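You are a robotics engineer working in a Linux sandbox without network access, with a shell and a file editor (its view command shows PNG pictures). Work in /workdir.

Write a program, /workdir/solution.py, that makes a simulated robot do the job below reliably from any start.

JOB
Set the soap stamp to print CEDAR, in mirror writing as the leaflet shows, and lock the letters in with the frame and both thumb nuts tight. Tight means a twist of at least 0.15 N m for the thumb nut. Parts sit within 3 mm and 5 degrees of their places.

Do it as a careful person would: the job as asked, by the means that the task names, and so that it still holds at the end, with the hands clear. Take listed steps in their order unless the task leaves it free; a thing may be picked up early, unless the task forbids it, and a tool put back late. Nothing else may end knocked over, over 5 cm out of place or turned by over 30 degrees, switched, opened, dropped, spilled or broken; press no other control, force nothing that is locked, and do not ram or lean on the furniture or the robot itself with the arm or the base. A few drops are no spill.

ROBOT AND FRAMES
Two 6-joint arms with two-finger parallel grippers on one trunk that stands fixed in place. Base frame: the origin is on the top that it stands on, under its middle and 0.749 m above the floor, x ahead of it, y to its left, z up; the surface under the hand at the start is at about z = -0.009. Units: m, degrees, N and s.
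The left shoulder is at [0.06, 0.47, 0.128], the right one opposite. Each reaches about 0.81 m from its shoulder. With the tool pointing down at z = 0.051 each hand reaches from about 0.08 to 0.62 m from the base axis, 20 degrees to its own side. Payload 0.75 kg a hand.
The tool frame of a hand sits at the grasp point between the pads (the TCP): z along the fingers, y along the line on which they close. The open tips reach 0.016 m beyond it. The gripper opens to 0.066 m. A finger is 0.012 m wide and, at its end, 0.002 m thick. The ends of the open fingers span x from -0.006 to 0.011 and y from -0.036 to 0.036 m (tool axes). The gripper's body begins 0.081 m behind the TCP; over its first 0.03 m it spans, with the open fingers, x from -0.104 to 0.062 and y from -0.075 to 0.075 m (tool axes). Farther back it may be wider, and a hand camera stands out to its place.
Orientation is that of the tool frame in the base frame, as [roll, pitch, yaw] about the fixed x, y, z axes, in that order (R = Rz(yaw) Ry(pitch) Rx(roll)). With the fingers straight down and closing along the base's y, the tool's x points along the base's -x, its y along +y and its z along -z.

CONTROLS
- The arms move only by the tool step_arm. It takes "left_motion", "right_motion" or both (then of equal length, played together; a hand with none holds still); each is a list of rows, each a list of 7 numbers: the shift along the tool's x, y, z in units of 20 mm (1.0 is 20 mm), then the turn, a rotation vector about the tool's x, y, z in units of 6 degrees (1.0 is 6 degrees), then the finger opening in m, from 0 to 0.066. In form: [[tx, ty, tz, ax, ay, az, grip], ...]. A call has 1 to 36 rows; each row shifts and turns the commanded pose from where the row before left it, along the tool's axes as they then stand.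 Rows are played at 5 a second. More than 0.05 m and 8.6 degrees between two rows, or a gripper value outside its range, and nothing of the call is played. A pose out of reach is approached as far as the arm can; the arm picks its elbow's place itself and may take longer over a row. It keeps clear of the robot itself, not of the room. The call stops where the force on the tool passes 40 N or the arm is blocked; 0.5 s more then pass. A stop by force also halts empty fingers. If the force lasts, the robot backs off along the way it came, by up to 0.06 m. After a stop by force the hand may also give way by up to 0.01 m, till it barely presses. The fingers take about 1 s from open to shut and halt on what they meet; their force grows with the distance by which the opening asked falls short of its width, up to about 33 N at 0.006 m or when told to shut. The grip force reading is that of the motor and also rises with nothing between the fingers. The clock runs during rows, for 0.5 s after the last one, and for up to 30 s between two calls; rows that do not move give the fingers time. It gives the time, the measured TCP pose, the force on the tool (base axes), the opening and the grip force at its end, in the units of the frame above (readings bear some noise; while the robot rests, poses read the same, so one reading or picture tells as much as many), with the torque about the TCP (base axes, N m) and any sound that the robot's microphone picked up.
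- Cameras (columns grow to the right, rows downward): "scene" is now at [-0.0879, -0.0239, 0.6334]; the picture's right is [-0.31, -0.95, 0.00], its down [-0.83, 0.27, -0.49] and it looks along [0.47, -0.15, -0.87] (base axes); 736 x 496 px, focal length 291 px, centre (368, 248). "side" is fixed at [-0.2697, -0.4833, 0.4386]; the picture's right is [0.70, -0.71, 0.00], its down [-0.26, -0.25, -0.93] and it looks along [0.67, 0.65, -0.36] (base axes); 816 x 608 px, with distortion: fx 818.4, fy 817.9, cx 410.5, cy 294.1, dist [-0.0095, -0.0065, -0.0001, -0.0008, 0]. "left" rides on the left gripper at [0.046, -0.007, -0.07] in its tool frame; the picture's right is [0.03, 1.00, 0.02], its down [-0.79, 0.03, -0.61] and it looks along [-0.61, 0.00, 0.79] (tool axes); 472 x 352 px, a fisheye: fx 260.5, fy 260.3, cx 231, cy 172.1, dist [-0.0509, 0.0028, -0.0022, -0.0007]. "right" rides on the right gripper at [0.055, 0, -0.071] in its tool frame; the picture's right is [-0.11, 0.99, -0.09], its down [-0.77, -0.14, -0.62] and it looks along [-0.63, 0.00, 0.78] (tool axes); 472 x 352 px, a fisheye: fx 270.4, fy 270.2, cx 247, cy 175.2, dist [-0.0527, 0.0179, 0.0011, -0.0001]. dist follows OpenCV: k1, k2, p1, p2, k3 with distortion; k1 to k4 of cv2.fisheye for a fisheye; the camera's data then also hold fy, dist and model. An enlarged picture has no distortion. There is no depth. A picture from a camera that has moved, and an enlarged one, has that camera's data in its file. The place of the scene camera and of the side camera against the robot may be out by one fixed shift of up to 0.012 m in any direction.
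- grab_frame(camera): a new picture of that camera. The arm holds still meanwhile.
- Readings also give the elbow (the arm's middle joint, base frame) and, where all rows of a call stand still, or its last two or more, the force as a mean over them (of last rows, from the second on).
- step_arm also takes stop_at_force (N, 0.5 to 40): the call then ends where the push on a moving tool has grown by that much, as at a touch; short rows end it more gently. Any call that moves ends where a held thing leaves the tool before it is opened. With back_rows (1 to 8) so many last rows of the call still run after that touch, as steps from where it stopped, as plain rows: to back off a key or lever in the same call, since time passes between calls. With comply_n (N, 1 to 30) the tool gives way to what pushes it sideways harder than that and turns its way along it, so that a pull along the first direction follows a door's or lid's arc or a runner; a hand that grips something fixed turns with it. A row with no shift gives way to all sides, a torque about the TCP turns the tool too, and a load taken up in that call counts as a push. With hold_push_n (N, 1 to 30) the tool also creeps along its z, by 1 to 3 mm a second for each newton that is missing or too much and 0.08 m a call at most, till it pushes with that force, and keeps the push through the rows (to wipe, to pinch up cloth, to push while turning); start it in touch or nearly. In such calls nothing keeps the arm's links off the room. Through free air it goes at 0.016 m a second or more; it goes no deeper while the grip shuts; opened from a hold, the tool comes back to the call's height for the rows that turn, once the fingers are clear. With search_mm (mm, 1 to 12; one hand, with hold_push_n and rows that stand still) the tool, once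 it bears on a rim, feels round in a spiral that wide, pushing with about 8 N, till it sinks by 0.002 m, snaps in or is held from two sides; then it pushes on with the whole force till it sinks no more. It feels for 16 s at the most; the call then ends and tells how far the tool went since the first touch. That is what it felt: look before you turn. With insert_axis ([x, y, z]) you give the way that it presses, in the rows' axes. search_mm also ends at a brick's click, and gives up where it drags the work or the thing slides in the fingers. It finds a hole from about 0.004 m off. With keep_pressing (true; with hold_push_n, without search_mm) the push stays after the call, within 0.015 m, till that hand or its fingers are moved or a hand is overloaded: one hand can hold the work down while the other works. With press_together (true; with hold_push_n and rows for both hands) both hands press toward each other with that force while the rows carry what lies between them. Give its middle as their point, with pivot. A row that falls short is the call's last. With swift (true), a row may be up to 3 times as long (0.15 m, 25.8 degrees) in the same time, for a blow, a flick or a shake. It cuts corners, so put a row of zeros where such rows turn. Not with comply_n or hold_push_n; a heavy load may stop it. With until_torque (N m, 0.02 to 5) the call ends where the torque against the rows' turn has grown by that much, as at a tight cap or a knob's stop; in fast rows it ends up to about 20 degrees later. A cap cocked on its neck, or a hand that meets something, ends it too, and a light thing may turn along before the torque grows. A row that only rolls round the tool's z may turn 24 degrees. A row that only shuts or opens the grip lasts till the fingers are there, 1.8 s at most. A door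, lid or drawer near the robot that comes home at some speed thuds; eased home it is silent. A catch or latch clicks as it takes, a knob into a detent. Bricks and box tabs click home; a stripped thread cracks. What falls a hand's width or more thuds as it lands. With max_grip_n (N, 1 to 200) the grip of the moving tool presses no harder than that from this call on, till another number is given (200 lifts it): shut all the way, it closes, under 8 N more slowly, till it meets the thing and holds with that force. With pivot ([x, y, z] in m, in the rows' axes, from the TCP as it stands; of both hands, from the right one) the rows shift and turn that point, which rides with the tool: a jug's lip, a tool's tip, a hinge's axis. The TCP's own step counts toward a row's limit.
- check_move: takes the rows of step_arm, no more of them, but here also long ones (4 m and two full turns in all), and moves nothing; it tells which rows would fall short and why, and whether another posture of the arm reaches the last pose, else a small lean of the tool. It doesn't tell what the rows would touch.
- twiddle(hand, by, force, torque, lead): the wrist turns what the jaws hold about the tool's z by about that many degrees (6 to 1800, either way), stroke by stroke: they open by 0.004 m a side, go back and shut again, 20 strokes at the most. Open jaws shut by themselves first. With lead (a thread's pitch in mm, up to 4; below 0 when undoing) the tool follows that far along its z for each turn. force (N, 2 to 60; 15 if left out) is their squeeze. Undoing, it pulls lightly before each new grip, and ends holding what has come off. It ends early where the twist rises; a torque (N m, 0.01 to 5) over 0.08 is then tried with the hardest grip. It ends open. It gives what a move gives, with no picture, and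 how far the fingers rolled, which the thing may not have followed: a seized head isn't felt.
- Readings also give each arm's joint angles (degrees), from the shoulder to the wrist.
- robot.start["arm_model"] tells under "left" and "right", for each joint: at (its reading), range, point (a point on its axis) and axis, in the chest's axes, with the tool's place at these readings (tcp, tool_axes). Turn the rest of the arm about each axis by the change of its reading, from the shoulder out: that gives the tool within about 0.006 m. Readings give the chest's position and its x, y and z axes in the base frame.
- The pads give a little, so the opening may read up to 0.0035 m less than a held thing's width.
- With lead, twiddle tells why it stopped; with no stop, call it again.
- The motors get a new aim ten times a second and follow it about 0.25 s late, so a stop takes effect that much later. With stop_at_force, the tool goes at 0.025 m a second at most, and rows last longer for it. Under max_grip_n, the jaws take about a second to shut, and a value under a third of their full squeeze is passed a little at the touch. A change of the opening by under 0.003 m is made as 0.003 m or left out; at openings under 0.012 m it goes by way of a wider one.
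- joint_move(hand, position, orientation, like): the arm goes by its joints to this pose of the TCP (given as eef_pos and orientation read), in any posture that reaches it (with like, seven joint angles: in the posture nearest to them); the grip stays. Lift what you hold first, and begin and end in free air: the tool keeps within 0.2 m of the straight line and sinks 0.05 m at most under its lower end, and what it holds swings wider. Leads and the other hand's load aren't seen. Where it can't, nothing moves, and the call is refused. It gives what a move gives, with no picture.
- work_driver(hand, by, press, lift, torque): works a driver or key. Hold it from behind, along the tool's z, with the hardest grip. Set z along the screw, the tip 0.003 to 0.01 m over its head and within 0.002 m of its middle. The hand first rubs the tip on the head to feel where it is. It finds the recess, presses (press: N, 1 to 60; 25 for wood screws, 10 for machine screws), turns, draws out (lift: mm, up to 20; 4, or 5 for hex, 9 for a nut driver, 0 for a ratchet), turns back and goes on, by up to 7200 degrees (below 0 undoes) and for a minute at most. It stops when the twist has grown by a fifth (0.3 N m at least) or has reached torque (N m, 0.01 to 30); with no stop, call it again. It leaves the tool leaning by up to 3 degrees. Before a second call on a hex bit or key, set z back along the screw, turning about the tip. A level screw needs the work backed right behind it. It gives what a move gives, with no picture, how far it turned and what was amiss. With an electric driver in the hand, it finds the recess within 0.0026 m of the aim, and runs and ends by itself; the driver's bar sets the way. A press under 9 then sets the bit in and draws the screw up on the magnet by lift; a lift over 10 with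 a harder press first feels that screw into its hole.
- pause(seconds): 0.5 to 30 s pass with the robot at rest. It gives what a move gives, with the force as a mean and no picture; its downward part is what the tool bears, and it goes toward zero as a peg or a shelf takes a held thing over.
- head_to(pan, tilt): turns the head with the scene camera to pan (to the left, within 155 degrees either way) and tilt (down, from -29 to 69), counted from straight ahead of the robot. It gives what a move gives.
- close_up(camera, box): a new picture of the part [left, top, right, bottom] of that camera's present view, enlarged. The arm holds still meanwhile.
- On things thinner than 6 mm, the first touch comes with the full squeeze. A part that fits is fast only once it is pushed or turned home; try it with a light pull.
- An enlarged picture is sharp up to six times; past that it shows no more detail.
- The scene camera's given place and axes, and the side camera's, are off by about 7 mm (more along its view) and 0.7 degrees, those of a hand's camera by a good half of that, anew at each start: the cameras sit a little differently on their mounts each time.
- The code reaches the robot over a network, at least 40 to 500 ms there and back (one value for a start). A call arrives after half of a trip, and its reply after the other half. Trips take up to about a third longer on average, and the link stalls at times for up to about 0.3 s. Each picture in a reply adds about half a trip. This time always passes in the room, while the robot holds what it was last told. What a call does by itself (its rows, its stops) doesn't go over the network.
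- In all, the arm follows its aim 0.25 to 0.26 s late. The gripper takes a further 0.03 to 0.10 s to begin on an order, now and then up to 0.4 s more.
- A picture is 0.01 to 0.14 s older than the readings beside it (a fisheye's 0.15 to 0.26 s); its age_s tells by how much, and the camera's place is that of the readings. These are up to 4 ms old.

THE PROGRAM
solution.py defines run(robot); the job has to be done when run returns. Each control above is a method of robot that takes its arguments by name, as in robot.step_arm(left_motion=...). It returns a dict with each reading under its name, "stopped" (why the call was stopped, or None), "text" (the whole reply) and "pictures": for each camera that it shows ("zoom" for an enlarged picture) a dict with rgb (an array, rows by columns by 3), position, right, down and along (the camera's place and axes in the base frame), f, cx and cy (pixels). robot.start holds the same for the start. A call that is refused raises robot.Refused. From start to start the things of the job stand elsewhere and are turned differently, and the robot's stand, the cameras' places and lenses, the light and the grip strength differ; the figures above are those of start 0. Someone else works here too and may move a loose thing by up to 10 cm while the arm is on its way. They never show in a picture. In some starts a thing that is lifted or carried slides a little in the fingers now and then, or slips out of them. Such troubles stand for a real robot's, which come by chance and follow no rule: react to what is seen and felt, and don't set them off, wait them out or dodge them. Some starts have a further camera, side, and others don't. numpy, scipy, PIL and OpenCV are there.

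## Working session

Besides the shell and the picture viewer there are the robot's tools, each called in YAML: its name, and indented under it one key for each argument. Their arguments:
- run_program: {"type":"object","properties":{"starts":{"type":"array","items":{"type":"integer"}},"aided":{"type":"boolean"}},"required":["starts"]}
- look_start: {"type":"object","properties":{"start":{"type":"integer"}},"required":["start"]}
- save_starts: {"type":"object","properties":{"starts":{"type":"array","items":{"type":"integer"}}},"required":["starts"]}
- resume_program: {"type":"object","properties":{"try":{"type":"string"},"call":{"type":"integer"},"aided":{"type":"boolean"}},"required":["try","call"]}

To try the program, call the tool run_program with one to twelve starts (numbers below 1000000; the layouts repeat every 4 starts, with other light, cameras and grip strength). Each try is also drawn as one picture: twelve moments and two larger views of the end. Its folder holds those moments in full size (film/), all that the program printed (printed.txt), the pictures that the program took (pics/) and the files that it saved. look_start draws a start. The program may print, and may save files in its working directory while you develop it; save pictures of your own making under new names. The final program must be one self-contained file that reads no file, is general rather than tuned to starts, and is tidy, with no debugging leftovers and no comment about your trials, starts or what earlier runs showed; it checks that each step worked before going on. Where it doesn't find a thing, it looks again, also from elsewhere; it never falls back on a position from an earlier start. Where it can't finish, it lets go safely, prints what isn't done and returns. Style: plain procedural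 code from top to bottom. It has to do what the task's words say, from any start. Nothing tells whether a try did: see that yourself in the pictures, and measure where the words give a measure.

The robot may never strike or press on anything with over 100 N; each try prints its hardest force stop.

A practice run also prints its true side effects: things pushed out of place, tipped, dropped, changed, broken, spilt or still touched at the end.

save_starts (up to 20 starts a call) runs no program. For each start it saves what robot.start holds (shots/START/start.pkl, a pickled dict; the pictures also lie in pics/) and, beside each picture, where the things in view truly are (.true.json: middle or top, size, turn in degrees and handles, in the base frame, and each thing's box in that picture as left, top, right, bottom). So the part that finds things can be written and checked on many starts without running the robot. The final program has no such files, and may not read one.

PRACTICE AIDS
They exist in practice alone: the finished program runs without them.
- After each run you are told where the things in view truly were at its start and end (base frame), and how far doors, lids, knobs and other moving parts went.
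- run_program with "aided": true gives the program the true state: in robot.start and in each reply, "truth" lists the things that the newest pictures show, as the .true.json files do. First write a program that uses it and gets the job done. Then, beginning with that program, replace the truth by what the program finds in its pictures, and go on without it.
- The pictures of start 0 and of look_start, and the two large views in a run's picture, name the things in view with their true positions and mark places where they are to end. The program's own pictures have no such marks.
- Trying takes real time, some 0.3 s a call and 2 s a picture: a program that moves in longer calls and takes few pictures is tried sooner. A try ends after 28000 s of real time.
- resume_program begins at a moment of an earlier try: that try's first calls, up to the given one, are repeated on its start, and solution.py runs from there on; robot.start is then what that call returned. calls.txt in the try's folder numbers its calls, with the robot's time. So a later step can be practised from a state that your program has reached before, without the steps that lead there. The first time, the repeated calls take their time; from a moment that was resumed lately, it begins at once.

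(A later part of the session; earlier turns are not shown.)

run_program:
  starts: [8,9,10,11,12,13,14,15]

```text
start 8: the program crashed; ended at 444 s after 291 calls; force stops 0; side effects: wj stamp frame is still touched; picture: runs/020_start8/film.png
truly, at the start (base frame, m): stamp type holder middle [0.281, 0.026, 0.019], turned -107.0 degrees; letter r block middle [0.31, 0.158, 0.017], turned -57.0 degrees; letter a block middle [0.265, -0.122, 0.017], turned 119.0 degrees; letter d block middle [0.256, -0.176, 0.017], turned 78.0 degrees; letter e block middle [0.37, 0.213, 0.017], turned 83.0 degrees; letter c block middle [0.327, -0.139, 0.017], turned 162.0 degrees; keeper frame middle [0.377, 0.002, 0.01], turned 91.0 degrees; thumb nut middle [0.417, 0.154, 0.006], turned 110.0 degrees; thumb nut middle [0.359, -0.161, 0.006], turned -36.0 degrees; letter m block middle [0.31, -0.188, 0.017], turned -99.0 degrees; letter t block middle [0.361, 0.155, 0.017], turned -99.0 degrees; soap stamp kit board middle [0.332, 0.015, -0.001], turned -99.0 degrees; letter l block middle [0.304, 0.223, 0.017], turned -98.0 degrees; leaflet middle [0.606, 0.051, 0.124], turned -98.0 degrees
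truly, at the end (base frame, m): stamp type holder middle [0.281, 0.026, 0.019], turned -107.0 degrees; letter r block middle [0.292, 0.062, 0.03], turned -107.0 degrees; letter a block middle [0.287, 0.043, 0.03], turned -107.0 degrees; letter d block middle [0.281, 0.025, 0.03], turned -107.0 degrees; letter e block middle [0.276, 0.007, 0.03], turned -107.0 degrees; letter c block middle [0.27, -0.011, 0.03], turned -107.0 degrees; keeper frame middle [0.283, 0.028, 0.058], turned 73.0 degrees; thumb nut middle [0.417, 0.154, 0.006], turned 110.0 degrees; thumb nut middle [0.359, -0.161, 0.006], turned -36.0 degrees; soap stamp kit board middle [0.332, 0.015, -0.001], turned -99.0 degrees; letter t block middle [0.361, 0.155, 0.017], turned -99.0 degrees; letter l block middle [0.304, 0.223, 0.017], turned -98.0 degrees; letter m block middle [0.31, -0.188, 0.017], turned -99.0 degrees; leaflet middle [0.606, 0.051, 0.124], turned -98.0 degrees
calls 291 real 472 cpu 31
Traceback (most recent call last):
  File "solution.py", line 1605, in run
    try: _run(Proxy(robot))
         ~~~~^^^^^^^^^^^^^^
  File "solution.py", line 1518, in run
    do_step(robot, next(name for name in STEPS if not is_done(name)))
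    ~~~~~~~^^^^^^^^^^^^^^^^^^^^^^^^^^^^^^^^^^^^^^^^^^^^^^^^^^^^^^^^^^
  File "solution.py", line 1563, in g
    try: r = f(*a, **k)
             ~^^^^^^^^^
  File "solution.py", line 1489, in do_step
    set_frame(robot, arm, end)
    ~~~~~~~~~^^^^^^^^^^^^^^^^^
  File "solution.py", line 1370, in set_frame
    camera = look(robot, arm, stamp(), 0.45)
  File "solution.py", line 1568, in g
    after(r, DBG['n'] - n, *a, **k); return r
    ~~~~~^^^^^^^^^^^^^^^^^^^^^^^^^^
TypeError: _look() takes 5 positional arguments but 6 were given

start 9: the program crashed; ended at 343 s after 225 calls; force stops 0; side effects: wj stamp frame is still touched; picture: runs/020_start9/film.png
truly, at the start (base frame, m): stamp type holder middle [0.253, 0.128, 0.021], turned -98.0 degrees; letter r block middle [0.272, -0.016, 0.019], turned 74.0 degrees; letter a block middle [0.244, 0.229, 0.019], turned 59.0 degrees; letter d block middle [0.306, 0.287, 0.019], turned 2.0 degrees; letter e block middle [0.267, -0.052, 0.019], turned -21.0 degrees; letter c block middle [0.348, 0.012, 0.019], turned -168.0 degrees; keeper frame middle [0.357, 0.129, 0.014], turned 89.0 degrees; thumb nut middle [0.353, 0.283, 0.009], turned -70.0 degrees; thumb nut middle [0.408, 0.011, 0.009], turned -127.0 degrees; letter m block middle [0.344, -0.05, 0.019], turned -83.0 degrees; soap stamp kit board middle [0.314, 0.124, 0.003], turned -83.0 degrees; letter t block middle [0.308, 0.249, 0.019], turned -83.0 degrees; letter l block middle [0.23, 0.292, 0.019], turned -83.0 degrees; leaflet middle [0.597, 0.15, 0.128], turned -89.0 degrees
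truly, at the end (base frame, m): stamp type holder middle [0.253, 0.128, 0.021], turned -98.0 degrees; letter r block middle [0.258, 0.16, 0.031], turned -98.0 degrees; letter a block middle [0.256, 0.143, 0.031], turned -98.0 degrees; letter d block middle [0.253, 0.127, 0.031], turned -98.0 degrees; letter e block middle [0.25, 0.111, 0.031], turned -98.0 degrees; letter c block middle [0.248, 0.094, 0.031], turned -98.0 degrees; keeper frame middle [0.253, 0.128, 0.053], turned 82.0 degrees; thumb nut middle [0.353, 0.283, 0.009], turned -70.0 degrees; thumb nut middle [0.408, 0.011, 0.009], turned -127.0 degrees; soap stamp kit board middle [0.314, 0.124, 0.003], turned -83.0 degrees; letter t block middle [0.308, 0.249, 0.019], turned -83.0 degrees; letter l block middle [0.23, 0.292, 0.019], turned -83.0 degrees; letter m block middle [0.344, -0.05, 0.019], turned -83.0 degrees; leaflet middle [0.597, 0.15, 0.128], turned -89.0 degrees
calls 225 real 376 cpu 26
Traceback (most recent call last):
  File "solution.py", line 1605, in run
    try: _run(Proxy(robot))
         ~~~~^^^^^^^^^^^^^^
  File "solution.py", line 1518, in run
    do_step(robot, next(name for name in STEPS if not is_done(name)))
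    ~~~~~~~^^^^^^^^^^^^^^^^^^^^^^^^^^^^^^^^^^^^^^^^^^^^^^^^^^^^^^^^^^
  File "solution.py", line 1563, in g
    try: r = f(*a, **k)
             ~^^^^^^^^^
  File "solution.py", line 1489, in do_step
    set_frame(robot, arm, end)
    ~~~~~~~~~^^^^^^^^^^^^^^^^^
  File "solution.py", line 1370, in set_frame
    camera = look(robot, arm, stamp(), 0.45)
  File "solution.py", line 1568, in g
    after(r, DBG['n'] - n, *a, **k); return r
    ~~~~~^^^^^^^^^^^^^^^^^^^^^^^^^^
TypeError: _look() takes 5 positional arguments but 6 were given

start 10: the program crashed; ended at 360 s after 248 calls; force stops 0; side effects: wj stamp frame is still touched; picture: runs/020_start10/film.png
truly, at the start (base frame, m): stamp type holder middle [0.228, 0.082, 0.021], turned -78.0 degrees; letter r block middle [0.25, -0.029, 0.02], turned -24.0 degrees; letter a block middle [0.213, 0.232, 0.02], turned -156.0 degrees; letter d block middle [0.24, -0.075, 0.02], turned 151.0 degrees; letter e block middle [0.287, 0.282, 0.02], turned -45.0 degrees; letter c block middle [0.316, -0.037, 0.02], turned -34.0 degrees; keeper frame middle [0.335, 0.1, 0.013], turned -92.0 degrees; thumb nut middle [0.347, 0.241, 0.009], turned 154.0 degrees; thumb nut middle [0.385, -0.041, 0.009], turned -154.0 degrees; letter l block middle [0.201, 0.276, 0.02], turned -84.0 degrees; letter t block middle [0.277, 0.228, 0.02], turned -84.0 degrees; leaflet middle [0.541, 0.176, 0.127], turned -85.0 degrees; soap stamp kit board middle [0.283, 0.093, 0.002], turned -84.0 degrees; letter m block middle [0.311, -0.095, 0.02], turned -84.0 degrees
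truly, at the end (base frame, m): stamp type holder middle [0.228, 0.082, 0.021], turned -78.0 degrees; letter r block middle [0.22, 0.12, 0.033], turned -78.0 degrees; letter a block middle [0.225, 0.1, 0.033], turned -78.0 degrees; letter d block middle [0.228, 0.081, 0.033], turned -78.0 degrees; letter e block middle [0.232, 0.063, 0.033], turned -78.0 degrees; letter c block middle [0.236, 0.044, 0.033], turned -78.0 degrees; keeper frame middle [0.228, 0.084, 0.058], turned -78.0 degrees; thumb nut middle [0.347, 0.241, 0.009], turned 154.0 degrees; thumb nut middle [0.385, -0.041, 0.009], turned -154.0 degrees; soap stamp kit board middle [0.283, 0.093, 0.002], turned -84.0 degrees; letter t block middle [0.277, 0.228, 0.02], turned -84.0 degrees; letter m block middle [0.311, -0.095, 0.02], turned -84.0 degrees; letter l block middle [0.201, 0.276, 0.02], turned -84.0 degrees; leaflet middle [0.541, 0.176, 0.127], turned -85.0 degrees
Trying again: A is not where it was
calls 248 real 400 cpu 32
Traceback (most recent call last):
  File "solution.py", line 1605, in run
    try: _run(Proxy(robot))
         ~~~~^^^^^^^^^^^^^^
  File "solution.py", line 1518, in run
    do_step(robot, next(name for name in STEPS if not is_done(name)))
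    ~~~~~~~^^^^^^^^^^^^^^^^^^^^^^^^^^^^^^^^^^^^^^^^^^^^^^^^^^^^^^^^^^
  File "solution.py", line 1563, in g
    try: r = f(*a, **k)
             ~^^^^^^^^^
  File "solution.py", line 1489, in do_step
    set_frame(robot, arm, end)
    ~~~~~~~~~^^^^^^^^^^^^^^^^^
  File "solution.py", line 1370, in set_frame
    camera = look(robot, arm, stamp(), 0.45)
  File "solution.py", line 1568, in g
    after(r, DBG['n'] - n, *a, **k); return r
    ~~~~~^^^^^^^^^^^^^^^^^^^^^^^^^^
TypeError: _look() takes 5 positional arguments but 6 were given

start 11: the program crashed; ended at 436 s after 246 calls; force stops 0; side effects: wj stamp frame is still touched; picture: runs/020_start11/film.png
truly, at the start (base frame, m): stamp type holder middle [0.302, -0.005, 0.018], turned -99.0 degrees; letter r block middle [0.324, 0.126, 0.017], turned -129.0 degrees; letter a block middle [0.277, -0.18, 0.017], turned -142.0 degrees; letter d block middle [0.36, -0.132, 0.017], turned -109.0 degrees; letter e block middle [0.287, -0.117, 0.017], turned 3.0 degrees; letter c block middle [0.392, 0.173, 0.017], turned -168.0 degrees; keeper frame middle [0.4, -0.003, 0.01], turned 80.0 degrees; thumb nut middle [0.432, 0.14, 0.005], turned 129.0 degrees; thumb nut middle [0.4, -0.16, 0.005], turned 11.0 degrees; soap stamp kit board middle [0.354, 0.001, -0.002], turned -96.0 degrees; letter t block middle [0.375, 0.132, 0.017], turned -96.0 degrees; letter l block middle [0.316, 0.193, 0.017], turned -96.0 degrees; letter m block middle [0.342, -0.186, 0.017], turned -96.0 degrees; leaflet middle [0.614, -0.002, 0.123], turned -93.0 degrees
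truly, at the end (base frame, m): stamp type holder middle [0.302, -0.005, 0.018], turned -99.0 degrees; letter r block middle [0.308, 0.032, 0.029], turned -99.0 degrees; letter a block middle [0.304, 0.012, 0.029], turned -99.0 degrees; letter d block middle [0.301, -0.006, 0.029], turned -99.0 degrees; letter e block middle [0.298, -0.025, 0.029], turned -99.0 degrees; letter c block middle [0.295, -0.043, 0.029], turned -99.0 degrees; keeper frame middle [0.302, -0.002, 0.056], turned -99.0 degrees; thumb nut middle [0.432, 0.14, 0.005], turned 129.0 degrees; thumb nut middle [0.4, -0.16, 0.005], turned 11.0 degrees; soap stamp kit board middle [0.354, 0.001, -0.002], turned -96.0 degrees; letter t block middle [0.375, 0.132, 0.017], turned -96.0 degrees; letter m block middle [0.342, -0.186, 0.017], turned -96.0 degrees; letter l block middle [0.316, 0.193, 0.017], turned -96.0 degrees; leaflet middle [0.614, -0.002, 0.123], turned -93.0 degrees
calls 246 real 458 cpu 26
Traceback (most recent call last):
  File "solution.py", line 1605, in run
    try: _run(Proxy(robot))
         ~~~~^^^^^^^^^^^^^^
  File "solution.py", line 1518, in run
    do_step(robot, next(name for name in STEPS if not is_done(name)))
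    ~~~~~~~^^^^^^^^^^^^^^^^^^^^^^^^^^^^^^^^^^^^^^^^^^^^^^^^^^^^^^^^^^
  File "solution.py", line 1563, in g
    try: r = f(*a, **k)
             ~^^^^^^^^^
  File "solution.py", line 1489, in do_step
    set_frame(robot, arm, end)
    ~~~~~~~~~^^^^^^^^^^^^^^^^^
  File "solution.py", line 1370, in set_frame
    camera = look(robot, arm, stamp(), 0.45)
  File "solution.py", line 1568, in g
    after(r, DBG['n'] - n, *a, **k); return r
    ~~~~~^^^^^^^^^^^^^^^^^^^^^^^^^^
TypeError: _look() takes 5 positional arguments but 6 were given

start 12: the program crashed; ended at 393 s after 266 calls; force stops 0; side effects: wj stamp frame is still touched; picture: runs/020_start12/film.png
truly, at the start (base frame, m): stamp type holder middle [0.281, 0.026, 0.019], turned -107.0 degrees; letter r block middle [0.31, 0.158, 0.017], turned -57.0 degrees; letter a block middle [0.265, -0.122, 0.017], turned 119.0 degrees; letter d block middle [0.256, -0.176, 0.017], turned 78.0 degrees; letter e block middle [0.37, 0.213, 0.017], turned 83.0 degrees; letter c block middle [0.327, -0.139, 0.017], turned 162.0 degrees; keeper frame middle [0.377, 0.002, 0.01], turned 91.0 degrees; thumb nut middle [0.417, 0.154, 0.006], turned 110.0 degrees; thumb nut middle [0.359, -0.161, 0.006], turned -36.0 degrees; letter m block middle [0.31, -0.188, 0.017], turned -99.0 degrees; soap stamp kit board middle [0.332, 0.015, -0.001], turned -99.0 degrees; letter t block middle [0.361, 0.155, 0.017], turned -99.0 degrees; letter l block middle [0.304, 0.223, 0.017], turned -98.0 degrees; leaflet middle [0.606, 0.051, 0.124], turned -98.0 degrees
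truly, at the end (base frame, m): stamp type holder middle [0.281, 0.026, 0.019], turned -107.0 degrees; letter r block middle [0.292, 0.062, 0.03], turned -107.0 degrees; letter a block middle [0.287, 0.043, 0.03], turned -107.0 degrees; letter d block middle [0.281, 0.025, 0.03], turned -107.0 degrees; letter e block middle [0.275, 0.007, 0.03], turned -107.0 degrees; letter c block middle [0.27, -0.011, 0.03], turned -107.0 degrees; keeper frame middle [0.283, 0.025, 0.058], turned 73.0 degrees; thumb nut middle [0.417, 0.154, 0.006], turned 110.0 degrees; thumb nut middle [0.359, -0.161, 0.006], turned -36.0 degrees; soap stamp kit board middle [0.332, 0.015, -0.001], turned -99.0 degrees; letter t block middle [0.361, 0.155, 0.017], turned -99.0 degrees; letter l block middle [0.304, 0.223, 0.017], turned -98.0 degrees; letter m block middle [0.31, -0.188, 0.017], turned -99.0 degrees; leaflet middle [0.606, 0.051, 0.124], turned -98.0 degrees
Trying again: A is not where it was
calls 266 real 425 cpu 33
Traceback (most recent call last):
  File "solution.py", line 1605, in run
    try: _run(Proxy(robot))
         ~~~~^^^^^^^^^^^^^^
  File "solution.py", line 1518, in run
    do_step(robot, next(name for name in STEPS if not is_done(name)))
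    ~~~~~~~^^^^^^^^^^^^^^^^^^^^^^^^^^^^^^^^^^^^^^^^^^^^^^^^^^^^^^^^^^
  File "solution.py", line 1563, in g
    try: r = f(*a, **k)
             ~^^^^^^^^^
  File "solution.py", line 1489, in do_step
    set_frame(robot, arm, end)
    ~~~~~~~~~^^^^^^^^^^^^^^^^^
  File "solution.py", line 1370, in set_frame
    camera = look(robot, arm, stamp(), 0.45)
  File "solution.py", line 1568, in g
    after(r, DBG['n'] - n, *a, **k); return r
    ~~~~~^^^^^^^^^^^^^^^^^^^^^^^^^^
TypeError: _look() takes 5 positional arguments but 6 were given

start 13: the program crashed; ended at 335 s after 232 calls; force stops 0; side effects: wj stamp frame is still touched; picture: runs/020_start13/film.png
truly, at the start (base frame, m): stamp type holder middle [0.253, 0.128, 0.021], turned -98.0 degrees; letter r block middle [0.272, -0.016, 0.019], turned 74.0 degrees; letter a block middle [0.244, 0.229, 0.019], turned 59.0 degrees; letter d block middle [0.306, 0.287, 0.019], turned 2.0 degrees; letter e block middle [0.267, -0.052, 0.019], turned -21.0 degrees; letter c block middle [0.348, 0.012, 0.019], turned -168.0 degrees; keeper frame middle [0.357, 0.129, 0.014], turned 89.0 degrees; thumb nut middle [0.353, 0.283, 0.009], turned -70.0 degrees; thumb nut middle [0.408, 0.011, 0.009], turned -127.0 degrees; letter m block middle [0.344, -0.05, 0.019], turned -83.0 degrees; soap stamp kit board middle [0.314, 0.124, 0.003], turned -83.0 degrees; letter t block middle [0.308, 0.249, 0.019], turned -83.0 degrees; letter l block middle [0.23, 0.292, 0.019], turned -83.0 degrees; leaflet middle [0.597, 0.15, 0.128], turned -89.0 degrees
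truly, at the end (base frame, m): stamp type holder middle [0.253, 0.128, 0.021], turned -98.0 degrees; letter r block middle [0.258, 0.159, 0.031], turned -98.0 degrees; letter a block middle [0.256, 0.143, 0.031], turned -98.0 degrees; letter d block middle [0.253, 0.127, 0.031], turned -98.0 degrees; letter e block middle [0.25, 0.11, 0.031], turned -98.0 degrees; letter c block middle [0.248, 0.094, 0.031], turned -98.0 degrees; keeper frame middle [0.251, 0.128, 0.051], turned 82.0 degrees; thumb nut middle [0.353, 0.283, 0.009], turned -70.0 degrees; thumb nut middle [0.408, 0.011, 0.009], turned -127.0 degrees; soap stamp kit board middle [0.314, 0.124, 0.003], turned -83.0 degrees; letter t block middle [0.308, 0.249, 0.019], turned -83.0 degrees; letter l block middle [0.23, 0.292, 0.019], turned -83.0 degrees; letter m block middle [0.344, -0.05, 0.019], turned -83.0 degrees; leaflet middle [0.597, 0.15, 0.128], turned -89.0 degrees
calls 232 real 376 cpu 26
Traceback (most recent call last):
  File "solution.py", line 1605, in run
    try: _run(Proxy(robot))
         ~~~~^^^^^^^^^^^^^^
  File "solution.py", line 1518, in run
    do_step(robot, next(name for name in STEPS if not is_done(name)))
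    ~~~~~~~^^^^^^^^^^^^^^^^^^^^^^^^^^^^^^^^^^^^^^^^^^^^^^^^^^^^^^^^^^
  File "solution.py", line 1563, in g
    try: r = f(*a, **k)
             ~^^^^^^^^^
  File "solution.py", line 1489, in do_step
    set_frame(robot, arm, end)
    ~~~~~~~~~^^^^^^^^^^^^^^^^^
  File "solution.py", line 1370, in set_frame
    camera = look(robot, arm, stamp(), 0.45)
  File "solution.py", line 1568, in g
    after(r, DBG['n'] - n, *a, **k); return r
    ~~~~~^^^^^^^^^^^^^^^^^^^^^^^^^^
TypeError: _look() takes 5 positional arguments but 6 were given

start 14: the program crashed; ended at 358 s after 244 calls; force stops 0; side effects: wj stamp frame is still touched; picture: runs/020_start14/film.png
truly, at the start (base frame, m): stamp type holder middle [0.228, 0.082, 0.021], turned -78.0 degrees; letter r block middle [0.25, -0.029, 0.02], turned -24.0 degrees; letter a block middle [0.213, 0.232, 0.02], turned -156.0 degrees; letter d block middle [0.24, -0.075, 0.02], turned 151.0 degrees; letter e block middle [0.287, 0.282, 0.02], turned -45.0 degrees; letter c block middle [0.316, -0.037, 0.02], turned -34.0 degrees; keeper frame middle [0.335, 0.1, 0.013], turned -92.0 degrees; thumb nut middle [0.347, 0.241, 0.009], turned 154.0 degrees; thumb nut middle [0.385, -0.041, 0.009], turned -154.0 degrees; letter m block middle [0.311, -0.095, 0.02], turned -84.0 degrees; soap stamp kit board middle [0.283, 0.093, 0.002], turned -84.0 degrees; letter t block middle [0.277, 0.228, 0.02], turned -84.0 degrees; leaflet middle [0.541, 0.176, 0.127], turned -85.0 degrees; letter l block middle [0.201, 0.276, 0.02], turned -84.0 degrees
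truly, at the end (base frame, m): stamp type holder middle [0.228, 0.082, 0.021], turned -78.0 degrees; letter r block middle [0.22, 0.119, 0.033], turned -78.0 degrees; letter a block middle [0.224, 0.1, 0.033], turned -78.0 degrees; letter d block middle [0.228, 0.081, 0.033], turned -78.0 degrees; letter e block middle [0.232, 0.063, 0.033], turned -78.0 degrees; letter c block middle [0.236, 0.044, 0.033], turned -78.0 degrees; keeper frame middle [0.23, 0.081, 0.059], turned -78.0 degrees; thumb nut middle [0.347, 0.241, 0.009], turned 154.0 degrees; thumb nut middle [0.385, -0.041, 0.009], turned -154.0 degrees; soap stamp kit board middle [0.283, 0.093, 0.002], turned -84.0 degrees; letter t block middle [0.277, 0.228, 0.02], turned -84.0 degrees; letter m block middle [0.311, -0.095, 0.02], turned -84.0 degrees; letter l block middle [0.201, 0.276, 0.02], turned -84.0 degrees; leaflet middle [0.541, 0.176, 0.127], turned -85.0 degrees
calls 244 real 395 cpu 26
Traceback (most recent call last):
  File "solution.py", line 1605, in run
    try: _run(Proxy(robot))
         ~~~~^^^^^^^^^^^^^^
  File "solution.py", line 1518, in run
    do_step(robot, next(name for name in STEPS if not is_done(name)))
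    ~~~~~~~^^^^^^^^^^^^^^^^^^^^^^^^^^^^^^^^^^^^^^^^^^^^^^^^^^^^^^^^^^
  File "solution.py", line 1563, in g
    try: r = f(*a, **k)
             ~^^^^^^^^^
  File "solution.py", line 1489, in do_step
    set_frame(robot, arm, end)
    ~~~~~~~~~^^^^^^^^^^^^^^^^^
  File "solution.py", line 1370, in set_frame
    camera = look(robot, arm, stamp(), 0.45)
  File "solution.py", line 1568, in g
    after(r, DBG['n'] - n, *a, **k); return r
    ~~~~~^^^^^^^^^^^^^^^^^^^^^^^^^^
TypeError: _look() takes 5 positional arguments but 6 were given

start 15: the program crashed; ended at 417 s after 254 calls; force stops 0; side effects: wj stamp frame is still touched; picture: runs/020_start15/film.png
truly, at the start (base frame, m): stamp type holder middle [0.302, -0.005, 0.018], turned -99.0 degrees; letter r block middle [0.324, 0.126, 0.017], turned -129.0 degrees; letter a block middle [0.277, -0.18, 0.017], turned -142.0 degrees; letter d block middle [0.36, -0.132, 0.017], turned -109.0 degrees; letter e block middle [0.287, -0.117, 0.017], turned 3.0 degrees; letter c block middle [0.392, 0.173, 0.017], turned -168.0 degrees; keeper frame middle [0.4, -0.003, 0.01], turned 80.0 degrees; thumb nut middle [0.432, 0.14, 0.005], turned 129.0 degrees; thumb nut middle [0.4, -0.16, 0.005], turned 11.0 degrees; letter t block middle [0.375, 0.132, 0.017], turned -96.0 degrees; letter l block middle [0.315, 0.193, 0.017], turned -96.0 degrees; soap stamp kit board middle [0.354, 0.001, -0.002], turned -96.0 degrees; letter m block middle [0.342, -0.186, 0.017], turned -96.0 degrees; leaflet middle [0.614, -0.002, 0.123], turned -93.0 degrees
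truly, at the end (base frame, m): stamp type holder middle [0.302, -0.005, 0.018], turned -99.0 degrees; letter r block middle [0.308, 0.033, 0.029], turned -99.0 degrees; letter a block middle [0.305, 0.012, 0.029], turned -99.0 degrees; letter d block middle [0.302, -0.006, 0.029], turned -99.0 degrees; letter e block middle [0.298, -0.025, 0.029], turned -99.0 degrees; letter c block middle [0.296, -0.043, 0.029], turned -99.0 degrees; keeper frame middle [0.303, -0.003, 0.056], turned -99.0 degrees; thumb nut middle [0.432, 0.14, 0.005], turned 129.0 degrees; thumb nut middle [0.4, -0.16, 0.005], turned 11.0 degrees; soap stamp kit board middle [0.354, 0.001, -0.002], turned -96.0 degrees; letter t block middle [0.375, 0.132, 0.017], turned -96.0 degrees; letter m block middle [0.342, -0.186, 0.017], turned -96.0 degrees; letter l block middle [0.315, 0.193, 0.017], turned -96.0 degrees; leaflet middle [0.614, -0.002, 0.123], turned -93.0 degrees
calls 254 real 445 cpu 27
Traceback (most recent call last):
  File "solution.py", line 1605, in run
    try: _run(Proxy(robot))
         ~~~~^^^^^^^^^^^^^^
  File "solution.py", line 1518, in run
    do_step(robot, next(name for name in STEPS if not is_done(name)))
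    ~~~~~~~^^^^^^^^^^^^^^^^^^^^^^^^^^^^^^^^^^^^^^^^^^^^^^^^^^^^^^^^^^
  File "solution.py", line 1563, in g
    try: r = f(*a, **k)
             ~^^^^^^^^^
  File "solution.py", line 1489, in do_step
    set_frame(robot, arm, end)
    ~~~~~~~~~^^^^^^^^^^^^^^^^^
  File "solution.py", line 1370, in set_frame
    camera = look(robot, arm, stamp(), 0.45)
  File "solution.py", line 1568, in g
    after(r, DBG['n'] - n, *a, **k); return r
    ~~~~~^^^^^^^^^^^^^^^^^^^^^^^^^^
TypeError: _look() takes 5 positional arguments but 6 were given
```

```bash
cd /workdir && cat dev/build.sh && cat dev/dbg.py && wc -l src/*.py
```

```text
#!/bin/bash
cd /workdir; cat src/*.py "$@" > solution.py


import time, pickle, os, sys, traceback
np.set_printoptions(precision=2, suppress=True, linewidth=200)
DBG = {'n': 0, 't0': time.time(), 'joints': []}
def log(*a):
    with open('log.txt', 'a') as f: print(f"[{DBG['n']}]", *a, file=f)
def overlay(camera, names=None, z=1, extra=None):
    out = []
    for view in camera["views"]:
        im = cv2.resize(view["rgb"][..., ::-1], None, fx=z, fy=z, interpolation=cv2.INTER_CUBIC)
        one = dict(camera, views=[view])
        E = all_edges(one, parts if names is None else names)
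        if extra is not None: E = np.r_[E, extra]
        P, _, off, cl = measure(one, E, 2)
        for u, g in zip(pixels(view, carry(inv(camera["pose"]), P)), (abs(off) < 1.2) & (cl > 0.2)):
            cv2.circle(im, tuple((((u + .5) * z - .5) * 16).astype(int)), 10, (0, 255, 0) if g else (0, 0, 255), -1, cv2.LINE_AA, 4)
        cv2.putText(im, str(DBG['n']), (5, 20), 0, 0.7, (0, 255, 255), 2)
        out.append(im)
    return out
class Proxy:
    def __init__(s, r): s.r = r; s.start = r.start; s.Refused = r.Refused
    def __getattr__(s, k):
        def f(**kw):
            DBG['n'] += 1; r = getattr(s.r, k)(**kw); DBG['last'] = r
            odd = [l for l in r['text'].split('\n') if not l.startswith(('time', 'left_', 'right_', 'chest', 'head', 'left joints', 'right joints', 'truth'))]
            if k not in ('close_up', 'grab_frame') and (odd or r['stopped']): log(k, r['stopped'], odd)
            return r
        return f
def rel(T, B=None):
    d = difference(inv(parts['holder'] if B is None else B) @ T, np.eye(4))
    if abs(d[5]) > 90: d = difference(inv(parts['holder'] if B is None else B) @ T @ spin(180), np.eye(4))
    return d
def wrap(name, after):
    f = globals()[name]
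    def g(*a, **k):
        n = DBG['n']
        try: r = f(*a, **k)
        except Setback as e:
            log(name, 'setback', e)
            if name in ('look', 'sight'): cv2.imwrite(f"v{DBG['n']:04d}.jpg", overlay(DBG['cam'], z=1.5)[0])
            raise
        after(r, DBG['n'] - n, *a, **k); return r
    globals()[name] = g
def _look(r, n, robot, arm, names, **k):
    if arm['held']: parts[arm['held']] = grip_now(arm)
    cv2.imwrite(f"v{DBG['n']:04d}.jpg", overlay(r, z=1.5)[0])
    log('look', names[0], round(DBG['sup'], 2), 'trim', difference(tool_now(arm), true_tool(arm, arm['joints'])), *(['held', round(DBG['psup'], 2), rel(grip_now(arm))] if arm['held'] else []))
wrap('hand_camera', lambda r, n, *a, **k: DBG.update(cam=r))
wrap('fit_camera', lambda r, n, *a, **k: DBG.update(sup=r))
wrap('fit_part', lambda r, n, *a, **k: DBG.update(psup=r[1]))
wrap('look', _look)
wrap('see_held', lambda r, n, cam, arm: log('   grip', r, rel(arm['grip'], DBG.get('grip', arm['grip']))))
wrap('refit', lambda r, n, cam, name, *a: log('   refit', name, round(DBG['psup'], 2), rel(parts[name])[[0, 1, 2, 5]]))
wrap('settle', lambda r, n, robot, arm, goal, *a, **k: log('settle', n, 'calls', round(r, 2), rel(grip_now(arm), goal)))
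wrap('move', lambda r, n, robot, arm, goal, **k: log('move', rel(grip_now(arm), goal), 'droop', arm['droop']))
wrap('sink', lambda r, n, robot, arm, level: log('sink', n, round(r, 2), rel(grip_now(arm)), DBG['last'].get(arm['hand'] + '_contact_force')))
wrap('set_fingers', lambda r, n, robot, arm, o, **k: log('fingers', round(o, 1), 'gap', round(arm['gap'], 1), DBG['last'][arm['hand'] + '_grasp_force']))
wrap('plan', lambda r, n, name, *a, **k: (DBG.update(grip=r[1]), log('PLAN', name, r[0]['hand'], 'lean', round(180 - tilt(r[1])), 'from', r[2][:3, 3], round(heading(r[2] @ inv(r[1]))), 'to', r[3][:3, 3], round(heading(r[3] @ inv(r[1]))))))
def _sight(r, n, robot, arm, name):
    cv2.imwrite(f"v{DBG['n']:04d}.jpg", overlay(DBG['cam'], [name], z=1.5)[0]); log('sight', name, round(DBG['psup'], 2), difference(parts[name], np.eye(4)))
wrap('sight', _sight)
wrap('roll', lambda r, n, robot, arm, angle: log('   roll', angle, r, round(arm['joints'][5] - arm['aim'][5], 2), round(arm['gap'], 1)))
wrap('tighten', lambda r, n, robot, arm, force: log('TWIST', force, r))
wrap('lower_frame', lambda r, n, robot, arm, goal, *a: log('LOWER', r, rel(grip_now(arm), goal), row_extent(WORD).ravel()))
wrap('find_again', lambda r, n, cam, name: log('FIND', name, r, difference(parts[name], np.eye(4))))
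wrap('survey', lambda r, n, robot: checkpoint(str(DBG['n'])))
wrap('do_step', lambda r, n, robot, name: log('DONE', name, is_done(name), n))
wrap('clear_hands', lambda r, n, robot: None)
wrap('turn_joints', lambda r, n, robot, arm, turn, *a, **k: DBG['joints'].append((DBG['n'], arm['hand'], turn, arm['aim'], arm['joints'], arm['droop'])))
wrap('get_ready', lambda r, n, *a: log('ready', world['scale'], list(parts), time.time() - DBG['t0']))
wrap('nut_gap', lambda r, n, robot, arm, nut: log('NUT gap', round(r, 2), round(DBG['psup'], 2), rel(parts[nut])[:3], 'hand', rel(grip_now(arm), parts[nut])))
def checkpoint(tag):
    log('CHECKPOINT', tag, round(time.time() - DBG['t0'])); pickle.dump((parts, arms, world, DBG['n']), open(f'state_{tag}.pkl', 'wb')); pickle.dump(DBG['joints'], open('joints.pkl', 'wb'))
def restore(path):
    p, a, w, DBG['n'] = pickle.load(open(path, 'rb')); build_shapes(); parts.update(p); arms.update(a); world.update(w)

_run = run
def run(robot):
    try: _run(Proxy(robot))
    finally:
        print('calls', DBG['n'], 'real', round(time.time() - DBG['t0']), 'cpu', round(time.process_time()))
  204 src/a_geo.py
  357 src/b_vis.py
  248 src/c_arm.py
  283 src/d_look.py
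   99 src/e_plan.py
  334 src/f_job.py
 1525 total
```

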